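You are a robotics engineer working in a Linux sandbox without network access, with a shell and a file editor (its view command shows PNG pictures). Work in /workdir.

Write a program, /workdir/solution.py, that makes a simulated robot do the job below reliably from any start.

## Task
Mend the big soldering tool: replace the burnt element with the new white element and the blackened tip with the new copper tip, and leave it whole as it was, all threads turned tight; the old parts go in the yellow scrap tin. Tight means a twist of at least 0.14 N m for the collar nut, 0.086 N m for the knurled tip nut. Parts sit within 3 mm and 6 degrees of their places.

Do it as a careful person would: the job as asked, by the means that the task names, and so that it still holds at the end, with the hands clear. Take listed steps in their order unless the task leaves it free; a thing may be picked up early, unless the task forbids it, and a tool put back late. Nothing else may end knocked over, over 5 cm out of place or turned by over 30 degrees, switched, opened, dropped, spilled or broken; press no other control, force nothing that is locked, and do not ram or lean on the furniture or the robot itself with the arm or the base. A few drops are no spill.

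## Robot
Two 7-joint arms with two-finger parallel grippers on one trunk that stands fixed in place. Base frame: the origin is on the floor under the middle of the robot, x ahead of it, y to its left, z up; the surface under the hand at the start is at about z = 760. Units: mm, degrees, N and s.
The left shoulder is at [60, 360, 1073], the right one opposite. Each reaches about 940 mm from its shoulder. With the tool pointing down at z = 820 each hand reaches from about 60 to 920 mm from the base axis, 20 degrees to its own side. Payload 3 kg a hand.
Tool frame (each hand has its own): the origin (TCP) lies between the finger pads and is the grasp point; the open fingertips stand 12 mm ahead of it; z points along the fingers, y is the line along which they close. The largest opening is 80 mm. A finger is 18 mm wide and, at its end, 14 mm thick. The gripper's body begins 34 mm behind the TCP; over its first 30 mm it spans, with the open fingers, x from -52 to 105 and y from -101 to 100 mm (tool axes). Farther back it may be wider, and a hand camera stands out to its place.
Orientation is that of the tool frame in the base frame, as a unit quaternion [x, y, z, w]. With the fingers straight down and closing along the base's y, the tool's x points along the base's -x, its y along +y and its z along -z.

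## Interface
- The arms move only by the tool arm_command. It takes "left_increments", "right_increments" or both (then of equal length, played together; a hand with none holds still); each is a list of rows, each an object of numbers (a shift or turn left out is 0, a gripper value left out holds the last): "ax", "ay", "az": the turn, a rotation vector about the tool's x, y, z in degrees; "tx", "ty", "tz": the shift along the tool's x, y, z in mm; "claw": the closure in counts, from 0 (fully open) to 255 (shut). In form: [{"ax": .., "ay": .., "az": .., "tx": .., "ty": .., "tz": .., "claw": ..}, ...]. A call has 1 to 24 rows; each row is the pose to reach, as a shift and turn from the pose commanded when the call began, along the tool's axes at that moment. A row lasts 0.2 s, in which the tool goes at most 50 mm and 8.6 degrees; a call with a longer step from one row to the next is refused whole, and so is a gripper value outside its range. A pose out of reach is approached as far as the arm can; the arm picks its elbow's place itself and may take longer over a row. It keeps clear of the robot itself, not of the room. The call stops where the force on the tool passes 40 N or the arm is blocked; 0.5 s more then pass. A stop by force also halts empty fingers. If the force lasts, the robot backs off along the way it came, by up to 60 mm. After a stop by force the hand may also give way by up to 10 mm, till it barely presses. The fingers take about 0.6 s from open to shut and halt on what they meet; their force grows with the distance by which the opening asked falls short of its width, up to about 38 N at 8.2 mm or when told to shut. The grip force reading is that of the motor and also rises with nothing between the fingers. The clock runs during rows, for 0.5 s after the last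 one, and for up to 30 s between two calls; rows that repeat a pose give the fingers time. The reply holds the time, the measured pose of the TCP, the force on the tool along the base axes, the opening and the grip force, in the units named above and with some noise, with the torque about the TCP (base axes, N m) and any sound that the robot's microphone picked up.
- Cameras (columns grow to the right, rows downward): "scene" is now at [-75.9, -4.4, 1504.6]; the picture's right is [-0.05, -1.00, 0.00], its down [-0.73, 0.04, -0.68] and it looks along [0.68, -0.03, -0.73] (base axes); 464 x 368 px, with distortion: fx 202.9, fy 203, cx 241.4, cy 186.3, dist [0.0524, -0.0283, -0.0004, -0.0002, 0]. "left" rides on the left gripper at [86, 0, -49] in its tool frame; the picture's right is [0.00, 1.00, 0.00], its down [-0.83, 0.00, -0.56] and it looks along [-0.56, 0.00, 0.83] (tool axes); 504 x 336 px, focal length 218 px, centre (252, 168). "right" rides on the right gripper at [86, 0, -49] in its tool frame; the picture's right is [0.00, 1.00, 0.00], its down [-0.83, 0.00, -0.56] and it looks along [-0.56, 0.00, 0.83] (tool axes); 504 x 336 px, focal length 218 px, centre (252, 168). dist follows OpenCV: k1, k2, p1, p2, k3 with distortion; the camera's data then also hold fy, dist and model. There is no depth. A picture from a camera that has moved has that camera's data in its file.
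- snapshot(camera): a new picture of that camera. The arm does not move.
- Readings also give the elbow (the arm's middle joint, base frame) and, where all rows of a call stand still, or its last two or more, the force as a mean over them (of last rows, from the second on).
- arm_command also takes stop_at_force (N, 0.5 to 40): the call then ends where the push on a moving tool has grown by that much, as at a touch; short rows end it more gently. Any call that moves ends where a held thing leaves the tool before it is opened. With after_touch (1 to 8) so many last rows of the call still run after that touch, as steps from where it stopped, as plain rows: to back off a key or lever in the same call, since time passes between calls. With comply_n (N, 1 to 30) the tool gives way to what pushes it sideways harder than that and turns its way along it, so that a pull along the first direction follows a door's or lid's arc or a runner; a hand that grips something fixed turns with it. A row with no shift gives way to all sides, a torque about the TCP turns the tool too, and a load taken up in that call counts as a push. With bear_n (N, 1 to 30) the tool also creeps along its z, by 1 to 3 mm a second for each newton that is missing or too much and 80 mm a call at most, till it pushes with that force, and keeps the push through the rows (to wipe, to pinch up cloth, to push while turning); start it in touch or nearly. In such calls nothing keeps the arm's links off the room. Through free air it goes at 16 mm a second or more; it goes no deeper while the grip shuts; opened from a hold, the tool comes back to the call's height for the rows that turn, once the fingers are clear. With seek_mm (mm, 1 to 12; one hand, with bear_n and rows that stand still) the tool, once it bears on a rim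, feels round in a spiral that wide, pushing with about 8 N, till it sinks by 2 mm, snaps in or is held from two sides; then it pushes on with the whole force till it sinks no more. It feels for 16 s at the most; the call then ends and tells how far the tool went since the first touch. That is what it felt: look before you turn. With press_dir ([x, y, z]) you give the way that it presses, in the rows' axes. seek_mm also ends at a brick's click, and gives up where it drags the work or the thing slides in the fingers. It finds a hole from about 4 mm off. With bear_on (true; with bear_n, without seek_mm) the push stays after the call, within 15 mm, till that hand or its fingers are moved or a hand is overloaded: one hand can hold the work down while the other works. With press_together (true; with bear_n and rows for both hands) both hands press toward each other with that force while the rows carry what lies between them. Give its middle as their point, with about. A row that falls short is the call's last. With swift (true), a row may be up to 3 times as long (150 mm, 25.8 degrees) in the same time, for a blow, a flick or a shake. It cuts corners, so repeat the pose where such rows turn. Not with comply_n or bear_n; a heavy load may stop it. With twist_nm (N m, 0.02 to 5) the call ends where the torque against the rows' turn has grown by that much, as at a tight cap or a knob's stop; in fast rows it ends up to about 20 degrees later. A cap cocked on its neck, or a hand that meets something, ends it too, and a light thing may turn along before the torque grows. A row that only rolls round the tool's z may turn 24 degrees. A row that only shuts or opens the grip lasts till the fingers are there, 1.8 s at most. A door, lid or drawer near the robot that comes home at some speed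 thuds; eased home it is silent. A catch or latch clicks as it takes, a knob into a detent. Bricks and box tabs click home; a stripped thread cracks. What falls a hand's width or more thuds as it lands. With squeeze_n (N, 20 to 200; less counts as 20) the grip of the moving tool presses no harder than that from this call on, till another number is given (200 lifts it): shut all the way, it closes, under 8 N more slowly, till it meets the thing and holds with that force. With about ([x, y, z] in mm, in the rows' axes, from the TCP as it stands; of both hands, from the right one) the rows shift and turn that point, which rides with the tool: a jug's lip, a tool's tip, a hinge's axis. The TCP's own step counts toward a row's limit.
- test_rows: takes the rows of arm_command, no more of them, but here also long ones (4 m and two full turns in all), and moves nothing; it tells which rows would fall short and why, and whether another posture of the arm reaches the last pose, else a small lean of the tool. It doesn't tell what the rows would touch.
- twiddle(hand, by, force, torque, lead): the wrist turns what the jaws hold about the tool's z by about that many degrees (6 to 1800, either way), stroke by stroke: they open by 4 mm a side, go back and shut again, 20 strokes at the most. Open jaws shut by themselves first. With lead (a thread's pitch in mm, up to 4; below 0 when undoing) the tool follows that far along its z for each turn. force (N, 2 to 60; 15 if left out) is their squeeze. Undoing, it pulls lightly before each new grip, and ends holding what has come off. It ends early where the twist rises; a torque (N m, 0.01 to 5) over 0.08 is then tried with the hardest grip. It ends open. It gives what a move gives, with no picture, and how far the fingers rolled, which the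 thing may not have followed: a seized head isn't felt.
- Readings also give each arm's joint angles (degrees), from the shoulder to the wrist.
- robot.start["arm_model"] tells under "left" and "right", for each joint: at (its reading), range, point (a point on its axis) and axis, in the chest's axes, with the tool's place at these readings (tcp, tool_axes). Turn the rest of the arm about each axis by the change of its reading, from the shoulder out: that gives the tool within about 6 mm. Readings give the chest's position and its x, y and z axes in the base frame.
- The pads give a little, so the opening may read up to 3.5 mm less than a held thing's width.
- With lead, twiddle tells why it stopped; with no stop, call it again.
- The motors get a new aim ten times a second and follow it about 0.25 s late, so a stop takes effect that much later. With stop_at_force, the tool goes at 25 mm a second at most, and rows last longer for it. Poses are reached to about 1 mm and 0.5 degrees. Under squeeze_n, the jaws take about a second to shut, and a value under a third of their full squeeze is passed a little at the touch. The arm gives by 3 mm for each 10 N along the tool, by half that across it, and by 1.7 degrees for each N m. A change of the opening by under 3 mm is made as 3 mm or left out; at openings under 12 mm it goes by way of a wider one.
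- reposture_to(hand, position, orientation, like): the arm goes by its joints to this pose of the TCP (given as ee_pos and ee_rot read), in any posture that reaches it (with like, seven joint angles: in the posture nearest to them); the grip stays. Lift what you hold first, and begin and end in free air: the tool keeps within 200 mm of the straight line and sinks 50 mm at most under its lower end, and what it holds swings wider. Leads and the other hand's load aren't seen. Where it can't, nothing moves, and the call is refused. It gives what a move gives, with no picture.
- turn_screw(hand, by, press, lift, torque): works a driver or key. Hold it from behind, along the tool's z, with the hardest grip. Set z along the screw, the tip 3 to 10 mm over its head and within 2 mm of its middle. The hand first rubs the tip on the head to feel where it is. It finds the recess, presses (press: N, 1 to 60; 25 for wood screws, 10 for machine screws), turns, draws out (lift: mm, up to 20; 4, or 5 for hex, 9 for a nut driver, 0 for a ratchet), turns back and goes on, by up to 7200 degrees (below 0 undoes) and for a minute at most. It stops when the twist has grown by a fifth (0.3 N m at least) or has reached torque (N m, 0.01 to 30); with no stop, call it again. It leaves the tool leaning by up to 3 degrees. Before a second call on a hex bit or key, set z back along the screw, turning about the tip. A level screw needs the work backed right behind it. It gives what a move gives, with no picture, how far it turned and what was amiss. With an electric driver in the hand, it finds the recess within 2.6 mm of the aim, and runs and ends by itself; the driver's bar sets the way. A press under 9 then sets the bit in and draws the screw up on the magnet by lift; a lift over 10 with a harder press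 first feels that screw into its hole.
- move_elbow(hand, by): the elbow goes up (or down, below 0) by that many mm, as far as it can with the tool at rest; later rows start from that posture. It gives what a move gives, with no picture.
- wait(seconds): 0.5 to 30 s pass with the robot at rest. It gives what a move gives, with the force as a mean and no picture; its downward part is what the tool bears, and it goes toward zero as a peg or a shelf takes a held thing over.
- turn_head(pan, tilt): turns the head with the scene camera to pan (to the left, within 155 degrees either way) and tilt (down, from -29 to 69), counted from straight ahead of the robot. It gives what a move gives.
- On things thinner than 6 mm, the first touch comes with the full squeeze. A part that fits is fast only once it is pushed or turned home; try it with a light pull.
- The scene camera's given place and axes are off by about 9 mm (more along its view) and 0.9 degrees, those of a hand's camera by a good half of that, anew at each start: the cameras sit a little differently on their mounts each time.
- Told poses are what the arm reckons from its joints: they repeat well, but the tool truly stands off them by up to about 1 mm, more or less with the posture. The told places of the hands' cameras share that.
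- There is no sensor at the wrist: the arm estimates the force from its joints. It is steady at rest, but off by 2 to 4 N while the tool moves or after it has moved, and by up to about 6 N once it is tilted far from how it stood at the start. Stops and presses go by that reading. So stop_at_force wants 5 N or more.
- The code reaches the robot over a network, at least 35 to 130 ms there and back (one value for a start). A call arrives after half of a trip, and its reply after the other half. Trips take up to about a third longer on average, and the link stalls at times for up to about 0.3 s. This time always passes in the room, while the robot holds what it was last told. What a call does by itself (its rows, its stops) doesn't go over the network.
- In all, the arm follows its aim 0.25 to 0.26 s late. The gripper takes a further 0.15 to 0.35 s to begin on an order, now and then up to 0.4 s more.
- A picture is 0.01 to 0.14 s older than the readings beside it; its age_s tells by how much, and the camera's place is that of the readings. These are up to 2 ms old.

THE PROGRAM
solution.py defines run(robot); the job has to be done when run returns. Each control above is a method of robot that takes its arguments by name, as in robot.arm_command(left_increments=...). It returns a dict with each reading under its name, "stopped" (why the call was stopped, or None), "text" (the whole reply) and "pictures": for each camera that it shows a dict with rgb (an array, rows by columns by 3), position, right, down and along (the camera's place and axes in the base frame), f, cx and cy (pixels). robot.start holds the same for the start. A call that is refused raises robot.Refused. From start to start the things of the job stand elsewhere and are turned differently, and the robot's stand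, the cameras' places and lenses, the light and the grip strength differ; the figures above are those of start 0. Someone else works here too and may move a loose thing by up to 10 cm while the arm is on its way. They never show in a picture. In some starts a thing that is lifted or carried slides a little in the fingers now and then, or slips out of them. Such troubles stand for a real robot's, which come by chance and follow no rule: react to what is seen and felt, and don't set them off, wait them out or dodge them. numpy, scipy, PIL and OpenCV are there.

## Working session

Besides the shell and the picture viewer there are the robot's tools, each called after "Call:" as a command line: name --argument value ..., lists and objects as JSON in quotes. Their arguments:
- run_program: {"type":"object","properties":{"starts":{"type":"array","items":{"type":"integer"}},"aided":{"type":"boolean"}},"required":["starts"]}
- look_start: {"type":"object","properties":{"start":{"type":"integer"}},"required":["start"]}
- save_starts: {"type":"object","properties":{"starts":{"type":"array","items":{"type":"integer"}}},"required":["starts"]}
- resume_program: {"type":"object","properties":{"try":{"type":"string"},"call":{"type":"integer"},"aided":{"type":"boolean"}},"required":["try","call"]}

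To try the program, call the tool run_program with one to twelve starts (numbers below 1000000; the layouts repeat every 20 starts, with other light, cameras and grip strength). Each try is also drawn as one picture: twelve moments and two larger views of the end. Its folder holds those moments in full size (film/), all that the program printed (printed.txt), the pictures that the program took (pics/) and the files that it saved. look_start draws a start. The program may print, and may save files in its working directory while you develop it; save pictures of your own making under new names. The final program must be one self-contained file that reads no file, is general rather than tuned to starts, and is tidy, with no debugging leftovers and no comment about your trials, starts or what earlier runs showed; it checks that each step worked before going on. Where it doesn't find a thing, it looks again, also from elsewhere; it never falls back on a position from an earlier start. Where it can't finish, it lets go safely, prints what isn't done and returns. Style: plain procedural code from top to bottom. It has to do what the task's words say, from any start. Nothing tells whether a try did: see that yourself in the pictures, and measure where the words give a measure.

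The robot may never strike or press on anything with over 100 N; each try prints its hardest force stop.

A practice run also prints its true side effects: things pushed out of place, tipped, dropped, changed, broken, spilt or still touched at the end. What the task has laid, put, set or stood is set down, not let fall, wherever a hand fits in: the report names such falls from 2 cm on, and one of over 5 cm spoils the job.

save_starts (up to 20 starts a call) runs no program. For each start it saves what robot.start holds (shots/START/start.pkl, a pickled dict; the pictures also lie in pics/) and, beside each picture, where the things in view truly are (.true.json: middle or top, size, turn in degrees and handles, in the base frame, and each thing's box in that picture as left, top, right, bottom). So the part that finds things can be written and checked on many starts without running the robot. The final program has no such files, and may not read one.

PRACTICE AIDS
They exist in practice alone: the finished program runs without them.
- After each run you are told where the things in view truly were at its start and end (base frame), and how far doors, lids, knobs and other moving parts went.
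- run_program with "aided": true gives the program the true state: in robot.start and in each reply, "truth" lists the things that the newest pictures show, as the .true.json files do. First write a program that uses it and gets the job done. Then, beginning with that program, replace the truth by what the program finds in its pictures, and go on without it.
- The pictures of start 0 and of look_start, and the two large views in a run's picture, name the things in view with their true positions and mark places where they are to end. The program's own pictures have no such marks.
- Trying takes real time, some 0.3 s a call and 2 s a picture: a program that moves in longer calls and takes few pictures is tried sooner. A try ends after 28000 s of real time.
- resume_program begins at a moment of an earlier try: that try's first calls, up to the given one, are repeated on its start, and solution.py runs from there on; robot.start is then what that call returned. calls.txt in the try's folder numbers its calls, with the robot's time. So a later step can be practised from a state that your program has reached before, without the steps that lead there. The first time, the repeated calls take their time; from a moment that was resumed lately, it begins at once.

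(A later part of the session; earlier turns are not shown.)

```bash
cd /workdir; ls runs/003_start2 runs/003_start2/pics | head -80; cat runs/003_start2/calls.txt | cut -c1-200 | head -20; head -40 runs/003_start2/printed.txt
cat > dev/mont.py <<'EOF'
import sys,cv2,numpy as np,os
# usage: mont.py out scale cols [crop=x0,y0,x1,y1] files...
out,scale,cols=sys.argv[1],float(sys.argv[2]),int(sys.argv[3])
fs=sys.argv[4:];crop=None
if fs[0].startswith('crop='): crop=list(map(int,fs[0][5:].split(',')));fs=fs[1:]
ims=[]
for f in fs:
    im=cv2.imread(f)
    if crop: im=im[crop[1]:crop[3],crop[0]:crop[2]]
    im=cv2.resize(im,None,fx=scale,fy=scale,interpolation=cv2.INTER_CUBIC)
    cv2.putText(im,os.path.basename(f)[:-4],(3,14),0,0.5,(0,0,255),1)
    ims.append(im)
h=max(i.shape[0] for i in ims);w=max(i.shape[1] for i in ims)
ims=[cv2.copyMakeBorder(i,0,h-i.shape[0],0,w-i.shape[1],0) for i in ims]
while len(ims)%cols: ims.append(ims[0]*0)
cv2.imwrite(out,np.vstack([np.hstack(ims[i:i+cols]) for i in range(0,len(ims),cols)]))
EOF
```

```text
runs/003_start2:
calls.txt
film
film.png
pics
printed.txt
solution.py

runs/003_start2/pics:
000_left.json
000_left.png
000_right.json
000_right.png
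000_scene.json
000_scene.png
003_right.json
003_right.png
006_right.json
006_right.png
008_right.json
008_right.png
010_right.json
010_right.png
012_right.json
012_right.png
015_right.json
015_right.png
017_right.json
017_right.png
019_right.json
019_right.png
021_right.json
021_right.png
024_right.json
024_right.png
026_right.json
026_right.png
028_right.json
028_right.png
030_right.json
030_right.png
033_right.json
033_right.png
035_right.json
035_right.png
037_right.json
037_right.png
041_right.json
041_right.png
044_right.json
044_right.png
1 1.6 s arm_command
2 4.3 s arm_command
3 4.3 s snapshot
4 6.7 s arm_command
5 6.7 s snapshot
6 8.1 s arm_command
7 8.1 s snapshot
8 9.3 s arm_command
9 9.3 s snapshot
10 10.5 s arm_command
11 10.5 s snapshot
12 11.9 s arm_command
13 12.0 s snapshot
14 13.3 s arm_command
15 13.4 s snapshot
16 15.1 s arm_command
17 15.2 s snapshot
18 16.6 s arm_command
19 16.6 s snapshot
20 18.0 s arm_command
goto left [ 400.  400. 1200.] -> [ 399.9  400.4 1199.8] err [-0.1  0.4 -0.2] 0.23 stop None pics [] t 1.6
goto right [ 400. -100. 1150.] -> [ 400.1  -99.9 1149.8] err [ 0.1  0.1 -0.2] 0.0 stop None pics [] t 4.3
t: 4.3
left_ee_pos: [399.7, 400.0, 1199.8]
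left_ee_rot: [-0.001, 1.0, 0.0, 0.0]
left_ft_force: [-0.6, 1.1, -1.0]
left_moment: [-0.06, 0.04, 0.06]
left_gripper_width: 80.0
left_finger_force: 0.1
left_joint angles: [-0.6, -39.6, -4.5, 136.0, -2.9, 83.5, -3.6]
left_elbow: [-77.8, 365.1, 1368.9]
right_ee_pos: [400.1, -99.9, 1149.8]
right_ee_rot: [0.0, 1.0, 0.0, 0.0]
right_ft_force: [-0.2, -0.3, 0.9]
right_moment: [-0.02, -0.23, -0.07]
right_gripper_width: 80.0
right_finger_force: 0.0
right_joint angles: [16.4, -24.9, 18.0, 131.2, 7.8, 72.8, 30.6]
right_elbow: [-7.0, -352.9, 1393.2]
right joints allow a turn about the tool's z of: [140.0, -300.0]
chest position: [0.1, 0.1, 1072.9]
chest axes: [[1.0, 0.0, 0.0], [0.0, 1.0, 0.0], [0.0, 0.0, 1.0]]
head pan, tilt: [-7.3, 60.1]
goto right [ 563.   -77.  1046.1] -> [ 563.   -77.6 1046.4] err [ 0.  -0.6  0.3] 0.2 stop None pics [] t 6.7
goto right [ 627.5   20.  1042.7] -> [ 626.7   21.  1042.7] err [-0.8  1.   0. ] 0.1 stop None pics [] t 8.1
goto right [ 627.5  -77.  1042.7] -> [ 627.6  -77.2 1043. ] err [ 0.1 -0.2  0.3] 0.25 stop None pics [] t 9.3
goto right [ 627.5 -180.  1042.7] -> [ 627.5 -180.5 1043.3] err [ 0.  -0.5  0.6] 0.39 stop None pics [] t 10.5
goto right [ 592.2 -180.   924. ] -> [ 591.6 -179.9  924.6] err [-0.6  0.1  0.6] 0.42 stop None pics [] t 11.9
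goto right [ 573.1 -180.  1046.3] -> [ 572.8 -180.  1046.1] err [-0.3  0.  -0.2] 0.49 stop None pics [] t 13.3
goto right [ 573.1   50.  1046.3] -> [ 573.8   50.5 1045.5] err [ 0.7  0.5 -0.8] 0.37 stop None pics [] t 15.1
goto right [592.2  50.  924. ] -> [592.3  50.  923.8] err [ 0.1  0.  -0.2] 0.41 stop None pics [] t 16.6
goto right [ 573.1   50.  1046.3] -> [ 573.    49.5 1047.1] err [-0.1 -0.5  0.8] 0.5 stop None pics [] t 18.0
goto right [ 450.  -50. 1100.] -> [ 449.4  -50.  1098.3] err [-0.6  0.  -1.7] 0.41 stop None pics [] t 19.7
goto right [ 450.  -50. 1010.] -> [ 450.1  -50.8 1011.8] err [ 0.1 -0.8  1.8] 0.38 stop None pics [] t 21.1
t: 21.1
left_ee_pos: [399.7, 400.0, 1199.8]
left_ee_rot: [-0.001, 1.0, 0.0, 0.0]
left_ft_force: [-1.0, 0.1, -1.5]
left_moment: [-0.03, 0.01, 0.1]
left_gripper_width: 80.0
```

```bash
cd /workdir/runs/003_start2/pics; python3 ../../../dev/mont.py /workdir/pics/m.png 2 2 006_right.png 008_right.png 010_right.png 012_right.png;  python3 ../../../dev/mont.py /workdir/pics/m2.png 2 2 015_right.png 017_right.png 019_right.png 021_right.png
```

```text
(no output)
```

View /workdir/pics/m.png

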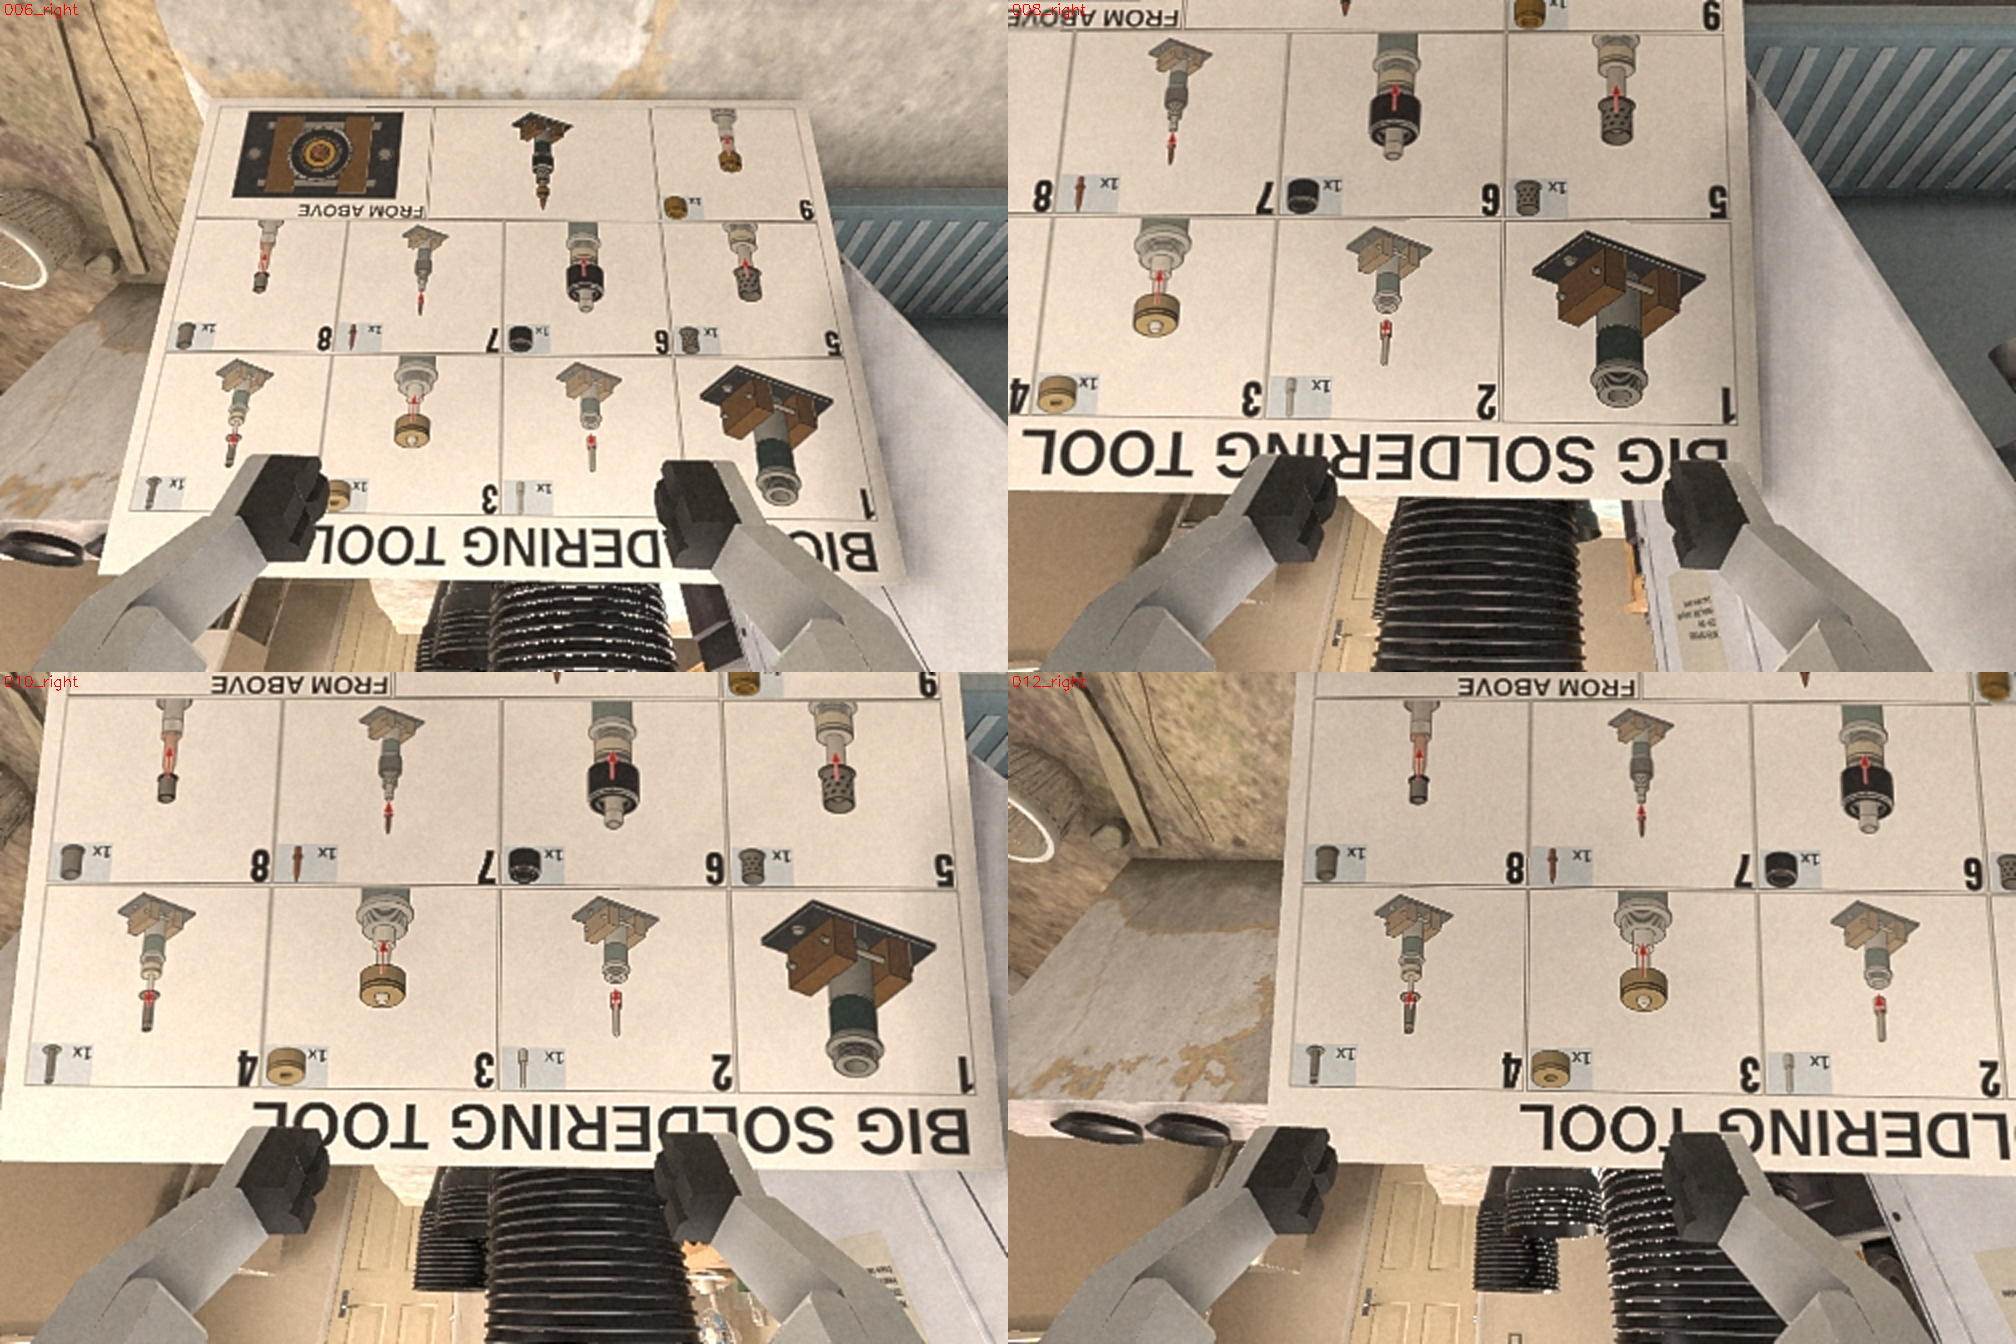

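```bash
cd /workdir; sed -i 's/    if crop: im=/    if "rot" in os.environ: im=im[::-1,::-1]\n    if crop: im=/' dev/mont.py; cd runs/003_start2/pics; rot=1 python3 ../../../dev/mont.py /workdir/pics/m.png 2 2 024_right.png 026_right.png 033_right.png 041_right.png;  rot=1 python3 ../../../dev/mont.py /workdir/pics/m2.png 4 1 044_right.png;  rot=1 python3 ../../../dev/mont.py /workdir/pics/m3.png 4 1 crop=0,100,504,336 010_right.png
```

```text
(no output)
```

View /workdir/pics/m.png

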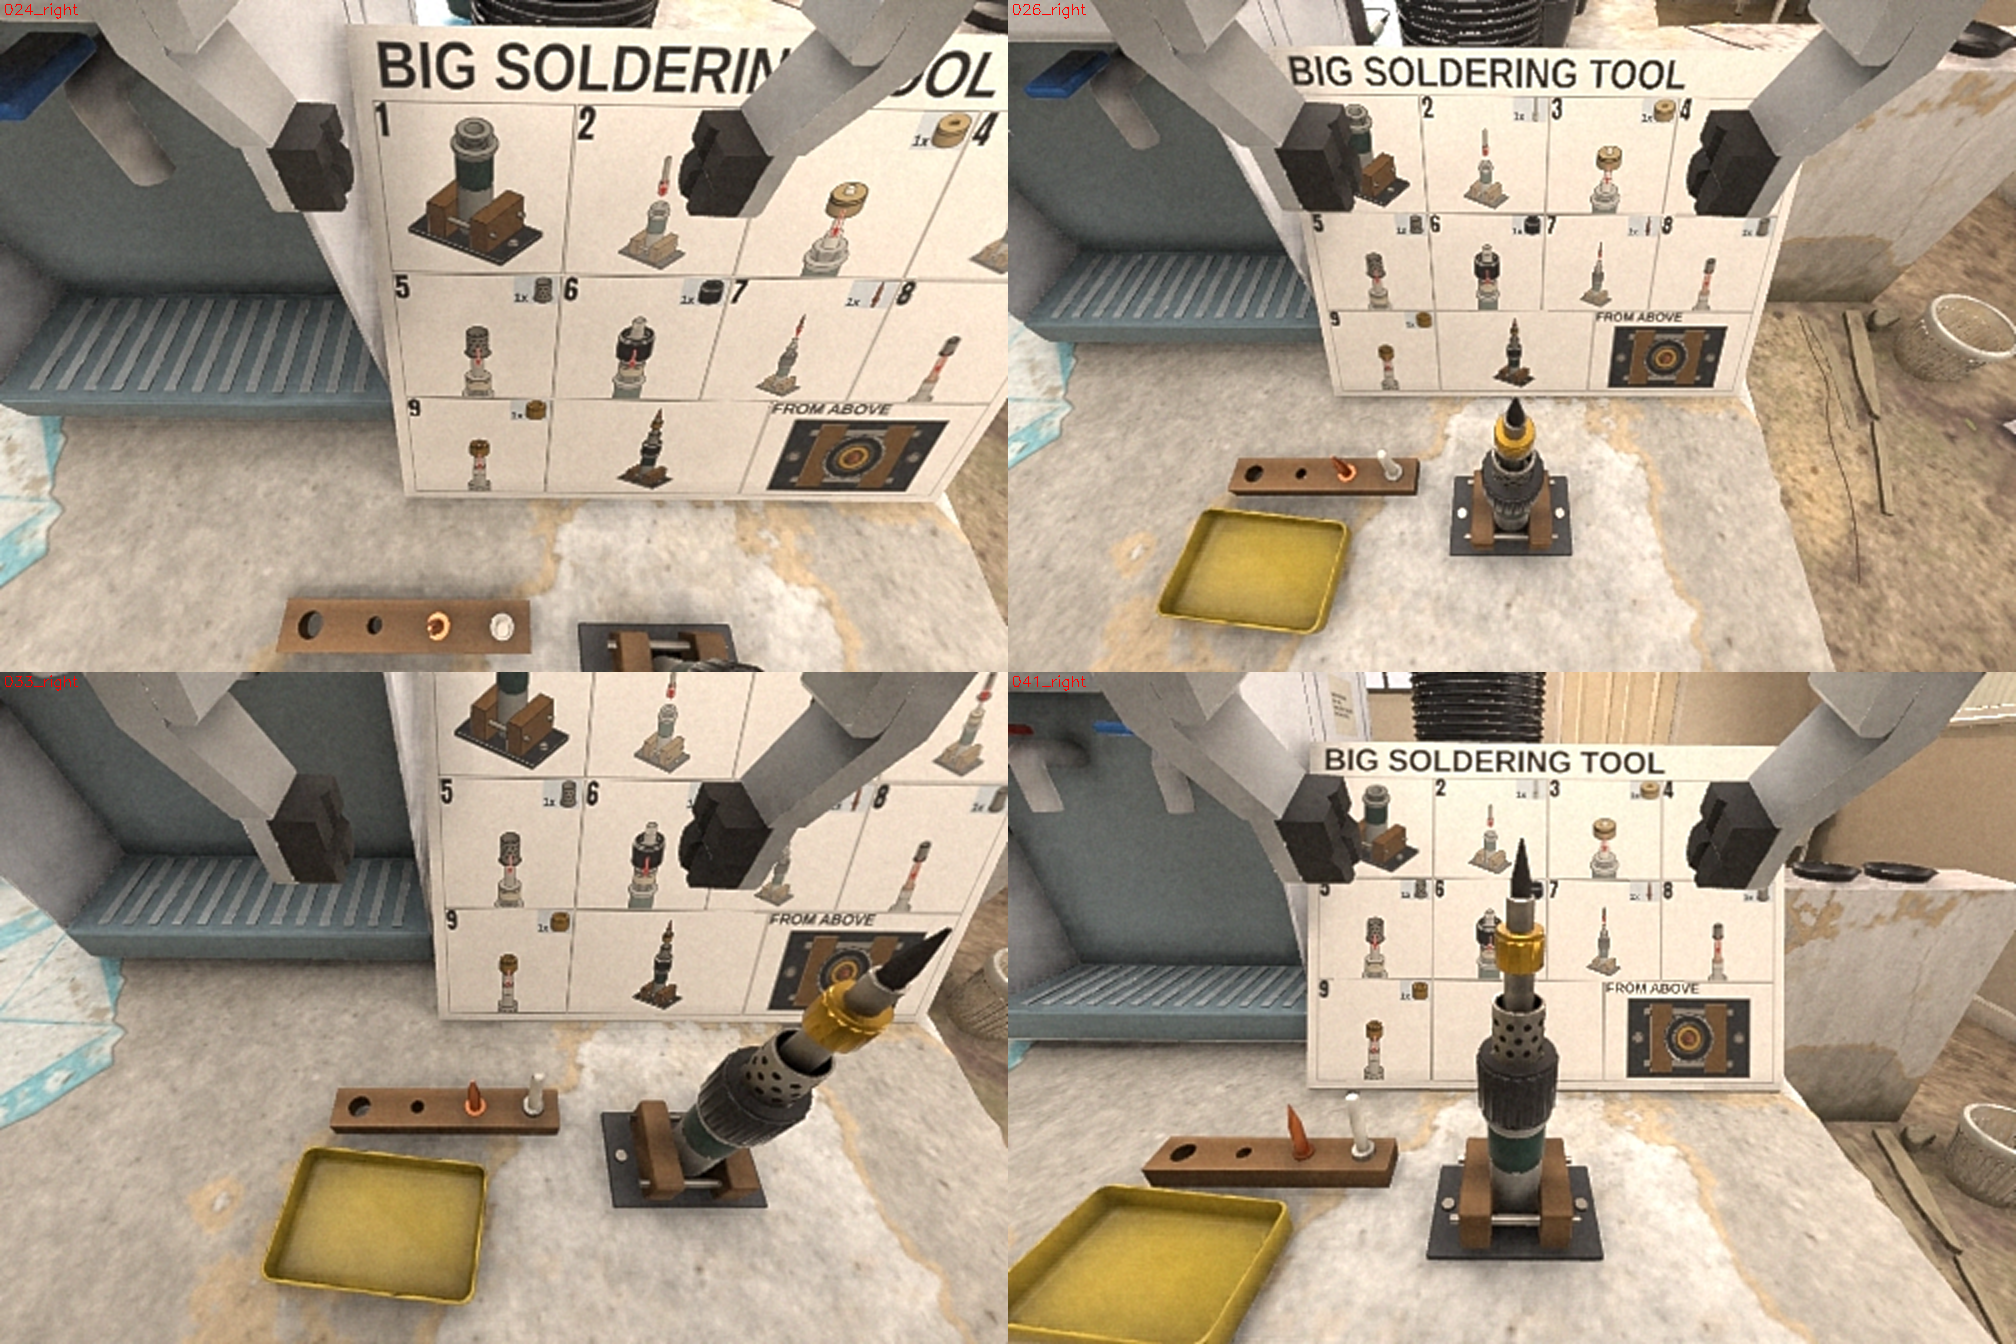

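View /workdir/pics/m2.png

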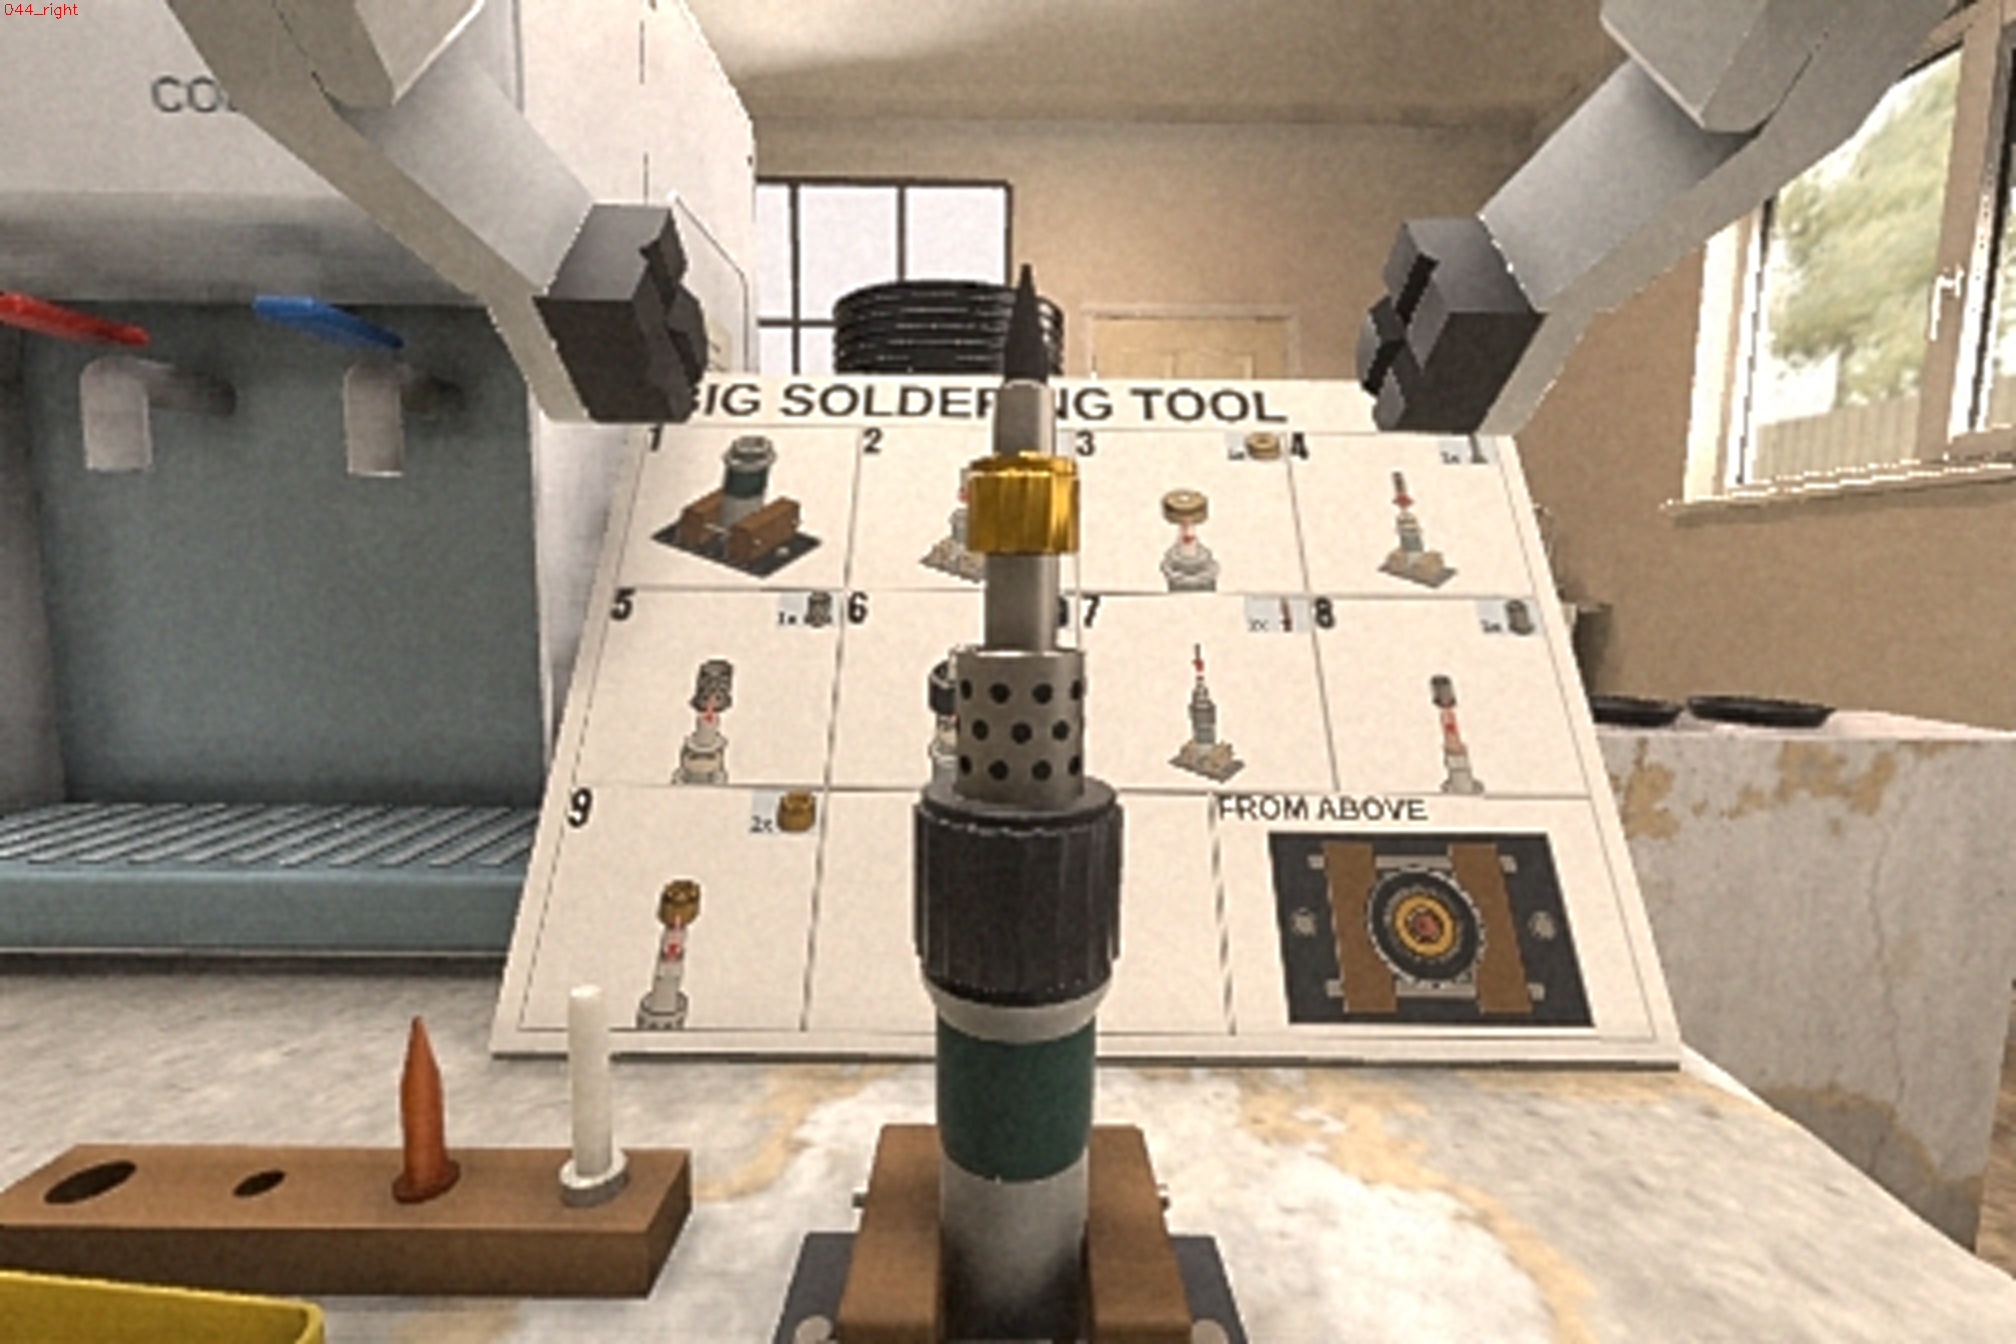

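View /workdir/pics/m3.png

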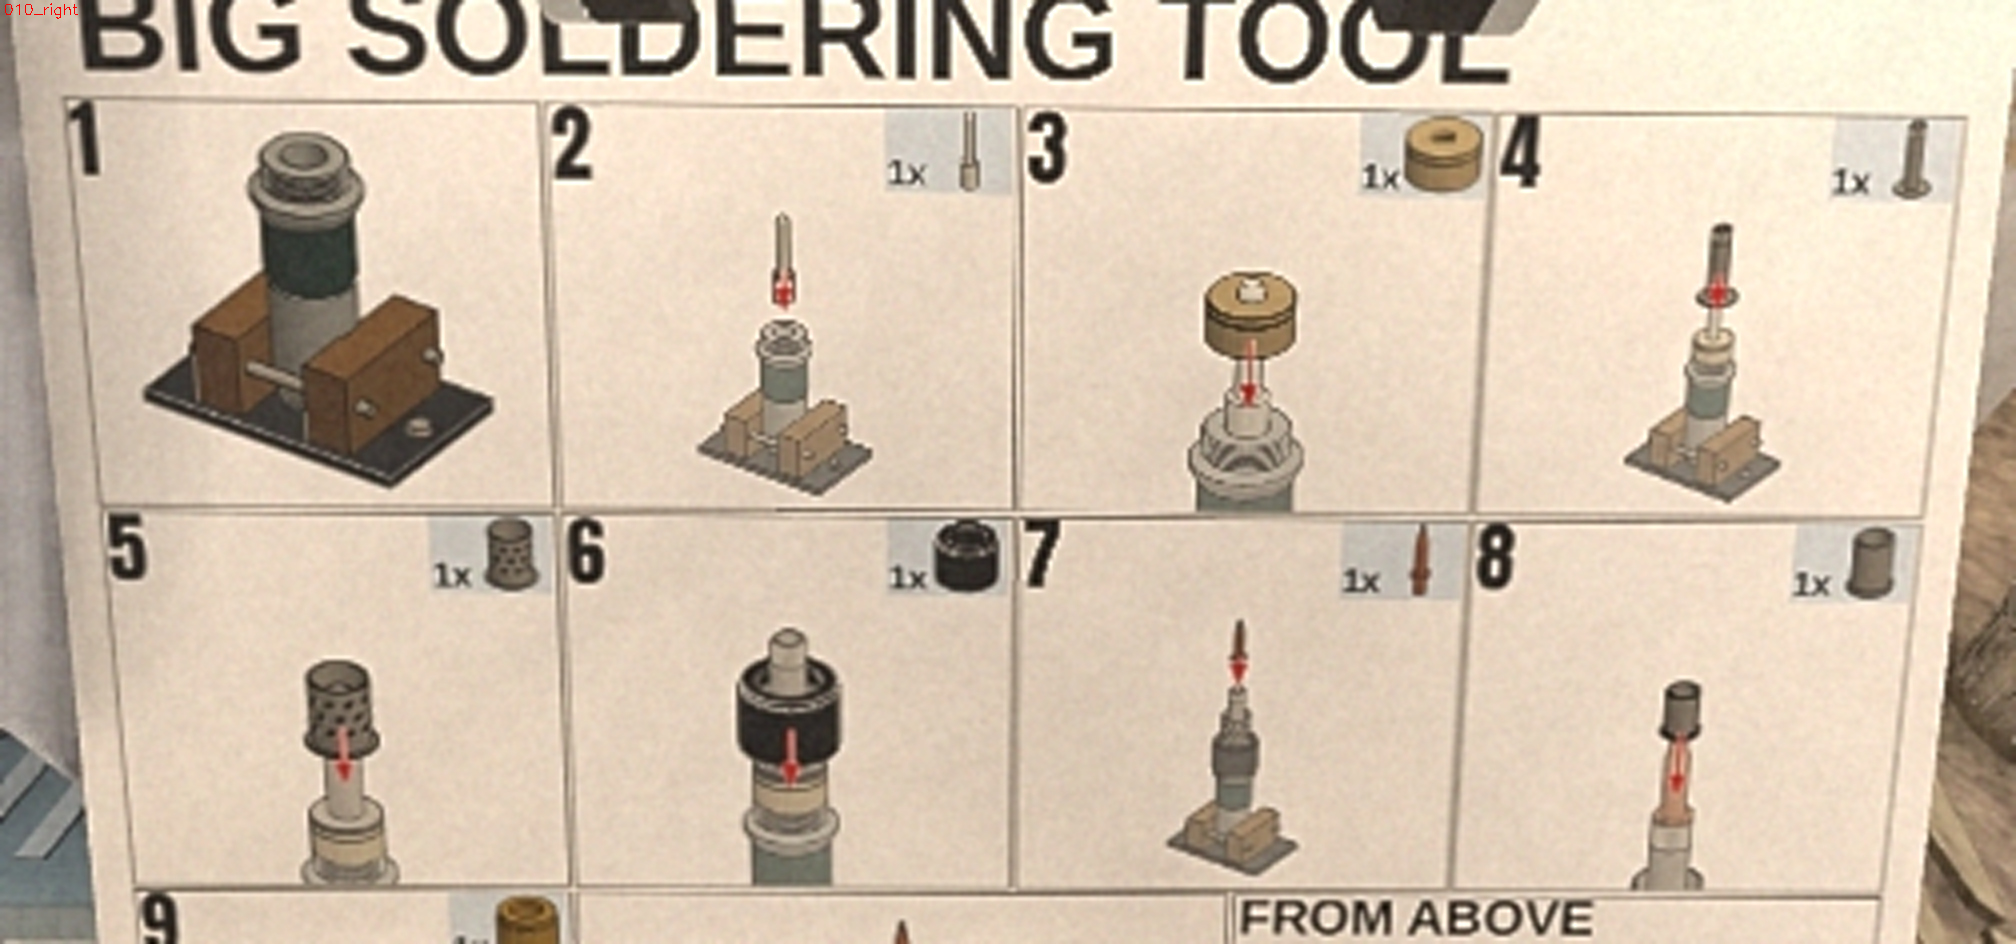

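```bash
cd /workdir; cat > dev/lib1.py <<'EOF'
import numpy as np, cv2, math
from scipy.spatial.transform import Rotation as Rot
np.set_printoptions(precision=2,suppress=True)
CAM_POS=np.array([86.,0,-49.])
CAM_R=np.array([[0,1,0],[-.8276,0,-.5613],[-.5613,0,.8276]]).T
S={}
def pose(hand):
    r=S['last']
    return np.array(r[hand+'_ee_pos'],float), Rot.from_quat(r[hand+'_ee_rot']).as_matrix()
def call(name,**k):
    r=getattr(S['robot'],name)(**k)
    S['n']=S.get('n',0)+1
    if 'left_ee_pos' in r: S['last']=r
    return r
def show(tag,h='right'):
    r=S['last'];p,R=pose(h)
    print(S.get('n'),tag,'t',r['t'],'p',p,'rv',Rot.from_matrix(R@down(0).T).as_rotvec(degrees=True),'F',r[h+'_ft_force'],'M',r[h+'_moment'],'w',r[h+'_gripper_width'],'g',r[h+'_finger_force'],'stop',r['stopped'])
    for l in r['text'].split('\n'):
        if not l.startswith(('t:','left_','right_','chest','head','pictures','left joints','right joints','truth')): print('     |',l[:400])
def down(yaw,tilt=0):
    return Rot.from_euler('z',yaw,degrees=True).as_matrix()@Rot.from_euler('y',-tilt,degrees=True).as_matrix()@np.diag([-1.,1,-1])
def goto(hand,p,R=None,claw=None,step=40,astep=8,hold=0,**k):
    p0,R0=pose(hand)
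    if R is None: R=R0
    p=np.array(p,float)
    rv=Rot.from_matrix(R0.T@R).as_rotvec(degrees=True)
    n=max(1,int(math.ceil(max(np.linalg.norm(p-p0)/step,np.linalg.norm(rv)/astep))))
    if n+hold>24:
        goto(hand,(p+p0)/2,R0@Rot.from_rotvec(rv/2,degrees=True).as_matrix(),claw,step,astep,**k)
        return goto(hand,p,R,claw,step,astep,hold,**k)
    d=R0.T@(p-p0)
    rows=[]
    for i in range(1,n+1+hold):
        f=min(i/n,1)
        row=dict(tx=d[0]*f,ty=d[1]*f,tz=d[2]*f,ax=rv[0]*f,ay=rv[1]*f,az=rv[2]*f)
        row={a:float(b) for a,b in row.items()}
        if claw is not None: row['claw']=claw
        rows.append(row)
    r=call('arm_command',**{hand+'_increments':rows},**k)
    show('goto '+str(p),hand)
    return r
def shift(hand,d,step=40,**k):
    return goto(hand,pose(hand)[0]+d,step=step,**k)
def fine(hand,p,R=None,n=4):
    if R is None: R=pose(hand)[1]
    for i in range(n):
        goto(hand,p,R)
        q,Q=pose(hand)
        if np.linalg.norm(q-p)<0.25 and Rot.from_matrix(Q.T@R).magnitude()<0.004: break
def claw(hand,w,n=1,**k):
    c=255 if w is None else int(round(255*(1-w/80)))
    r=call('arm_command',**{hand+'_increments':[dict(claw=c)]*n},**k); show('claw %s'%w,hand); return r
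def look_pose(eye,target):
    a=np.array(target,float)-eye; a/=np.linalg.norm(a)
    rt=np.cross([0,0,1],a); rt/=np.linalg.norm(rt)
    dn=np.cross(a,rt)
    R=np.array([rt,dn,a]).T@CAM_R.T
    U,_,V=np.linalg.svd(R); R=U@V
    return np.array(eye)-R@CAM_POS,R
def snap(cam,truth=True):
    r=call('snapshot',camera=cam)
    print(S['n'],'snap',cam)
    if truth and 'truth' in r:
        t=r['truth']; t=t['things'] if isinstance(t,dict) else t
        print('     ','; '.join('%s %s %s %s/%s'%(x['name'][:16],x['centre'],x.get('foot_top_z'),x['yaw'],x['tilt']) for x in t if 'size' in x and 'centre' in x and max(x['size'])<100))
    return r['pictures'][cam]
EOF
cat dev/lib1.py > solution.py; cat >> solution.py <<'EOF'
def run(robot):
    S['robot']=robot; S['last']=robot.start
    T=np.array([450.,-50,0])
    def at(u,v,z): return T+[u,v,z]
    goto('left',[400,400,1200])
    p,R=look_pose(at(-130,220,930),at(0,0,900))
    goto('left',p+[0,0,150],R); goto('left',p,R)
    goto('right',at(0,0,1100),down(0))
    fine('right',at(0,0,1000),down(0))
    call('wait',seconds=1); show('wait')
    fine('right',at(0,0,960),down(0))
    snap('left')
    goto('right',at(0,0,930),step=2,stop_at_force=5)
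    snap('left');snap('right')
    goto('right',at(0,0,960))
    for dx,dy in [(0,0),(2,0),(-2,0),(0,2),(0,-2)]:
        fine('right',at(dx,dy,949),down(0))
        call('wait',seconds=.5); show('wait')
        claw('right',None,3,squeeze_n=20)
        claw('right',30,2)
    fine('right',at(0,0,949),down(0))
    r=call('twiddle',hand='right',by=-360,force=30,lead=-1.5); show('twiddle')
    snap('left');snap('right')
EOF
```

```text
(no output)
```

Call:
run_program --starts '[2]' --aided true

```text
start 2: the program ran to its end; ended at 78 s after 52 calls; force stops 0; side effects: none; picture: runs/004_start2/film.png
truly, at the start (base frame, mm): steel barrel middle [450.0, -50.0, 907.0], turned -90.0 degrees; vented heat shield middle [450.0, -50.0, 894.0], turned -90.0 degrees; copper tip middle [480.0, 90.0, 790.0], turned 90.0 degrees; white element middle [480.0, 50.0, 793.0], turned 90.0 degrees; collar nut middle [450.0, -50.0, 867.0], turned -90.0 degrees; knurled tip nut middle [450.0, -50.0, 936.0], turned -90.0 degrees; scrap top [409.0, 143.0, 764.0], turned -96.0 degrees; dispenser cold tap lever middle [651.0, 225.0, 1021.0], turned to -0.0 degrees (shut 0.0, open 25.0); dispenser hot tap lever middle [651.0, 335.0, 1021.0], turned to -0.0 degrees (shut 0.0, open 25.0); white water dispenser middle [768.0, 280.0, 1056.0], turned 90.0 degrees; soldering tool leaflet middle [654.0, -77.0, 888.0], turned -90.0 degrees; yellow scrap tin middle [409.0, 143.0, 771.0], turned -96.0 degrees
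truly, at the end (base frame, mm): steel barrel middle [450.0, -50.0, 907.0], turned -91.0 degrees; vented heat shield middle [450.0, -50.0, 894.0], turned -98.0 degrees; copper tip middle [480.0, 90.0, 790.0], turned 90.0 degrees; tip sleeve middle [450.0, -50.0, 949.0], turned -91.0 degrees; white element middle [480.0, 50.0, 793.0], turned 90.0 degrees; collar nut middle [450.0, -50.0, 867.0], turned -90.0 degrees; knurled tip nut middle [450.0, -50.0, 936.0], turned -90.0 degrees; blackened tip middle [450.0, -50.0, 951.0], turned -91.0 degrees; scrap top [409.0, 143.0, 764.0], turned -96.0 degrees; yellow scrap tin middle [409.0, 143.0, 771.0], turned -96.0 degrees; soldering tool leaflet middle [654.0, -77.0, 888.0], turned -90.0 degrees; dispenser cold tap lever middle [651.0, 225.0, 1021.0], turned to -0.0 degrees (shut 0.0, open 25.0); dispenser hot tap lever middle [651.0, 335.0, 1021.0], turned to -0.0 degrees (shut 0.0, open 25.0)
truly, parts that move: dispenser cold tap lever turns from 0 (shut) to 25 (open) degrees: -0 at the start, -0 to -0 on the way, -0 at the end; dispenser hot tap lever turns from 0 (shut) to 25 (open) degrees: -0 at the start, -0 to -0 on the way, -0 at the end
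0.23  0.  ] F [0.7, -0.3, 0.7] M [0.01, -0.16, 0.05] w 20.4 g 18.9 stop None
     | heard: pop
41 claw 30 t 45.1 p [449.7 -48.4 948.9] rv [ 0.34 -0.23  0.  ] F [0.2, -0.1, 0.8] M [0.03, -0.13, 0.05] w 30.2 g 0.1 stop None
     | heard: snap
42 goto [450. -52. 949.] t 45.8 p [450.6 -51.6 948.7] rv [-0.23 -0.11  0.  ] F [0.5, 0.6, 0.2] M [-0.14, 0.0, 0.0] w 30.2 g 0.0 stop None
43 goto [450. -52. 949.] t 46.6 p [449.8 -52.2 948.8] rv [-0.23  0.34  0.  ] F [1.0, 0.5, 0.8] M [-0.22, -0.09, -0.01] w 30.2 g 0.0 stop None
44 goto [450. -52. 949.] t 47.4 p [450.1 -51.6 949.6] rv [ 0.34 -0.23  0.  ] F [0.8, 0.3, 0.4] M [-0.17, 0.04, 0.02] w 30.2 g 0.1 stop None
45 goto [450. -52. 949.] t 48.1 p [450.  -52.  949.4] rv [-0.23 -0.11  0.  ] F [0.4, 0.2, 0.7] M [-0.18, -0.05, -0.01] w 30.2 g 0.1 stop None
46 wait t 49.2 p [450.  -52.  949.4] rv [-0.23 -0.11  0.  ] F [0.5, 0.4, 0.7] M [-0.2, -0.04, -0.02] w 30.2 g 0.0 stop None
47 claw None t 51.0 p [449.9 -51.7 949.5] rv [-0.11  0.11  0.11] F [0.8, 3.2, 2.7] M [-0.06, -0.03, 0.08] w 20.4 g 18.8 stop None
     | heard: pop
48 claw 30 t 52.1 p [449.9 -52.1 949.2] rv [-0.11  0.11  0.11] F [0.3, 0.3, 0.8] M [-0.2, -0.08, 0.0] w 30.2 g 0.1 stop None
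49 goto [450. -50. 949.] t 52.9 p [450.  -50.2 949.1] rv [-0.11  0.11  0.11] F [0.5, -0.5, 0.9] M [-0.1, -0.07, 0.03] w 30.2 g 0.1 stop None
50 twiddle t 78.3 p [449.6 -51.1 949.9] rv [ -0.36  -0.18 179.88] F [-0.4, 0.0, 0.4] M [-0.12, -0.01, -0.03] w 32.2 g 0.0 stop None
     | fingers rolled: -360.0
     | strokes: 3
51 snap left
      steel barrel [450.0, -50.0, 907.0] [876.0, 938.0] -91.0/0; vented heat shie [450.0, -50.0, 894.0] [878.0, 910.0] -98.0/0; copper tip [480.0, 90.0, 790.0] [761.0, 819.0] 90.0/0; tip sleeve [450.0, -50.0, 949.0] [940.0, 958.0] -91.0/0; white element [480.0, 50.0, 793.0] [760.0, 826.0] 90.0/0; collar nut [450.0, -50.0, 867.0] [851.0, 883.0] -90.0/0; knurled tip nut [450.0, -50.0, 936.0] [928.0, 945.0] -90.0/0; blackened tip [450.0, -50.0, 951.0] [922.0, 980.0] -91.0/0
52 snap right
      steel barrel [450.0, -50.0, 907.0] [876.0, 938.0] -91.0/0; vented heat shie [450.0, -50.0, 894.0] [878.0, 910.0] -98.0/0; copper tip [480.0, 90.0, 790.0] [761.0, 819.0] 90.0/0; tip sleeve [450.0, -50.0, 949.0] [940.0, 958.0] -91.0/0; white element [480.0, 50.0, 793.0] [760.0, 826.0] 90.0/0; collar nut [450.0, -50.0, 867.0] [851.0, 883.0] -90.0/0; knurled tip nut [450.0, -50.0, 936.0] [928.0, 945.0] -90.0/0; blackened tip [450.0, -50.0, 951.0] [922.0, 980.0] -91.0/0
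```

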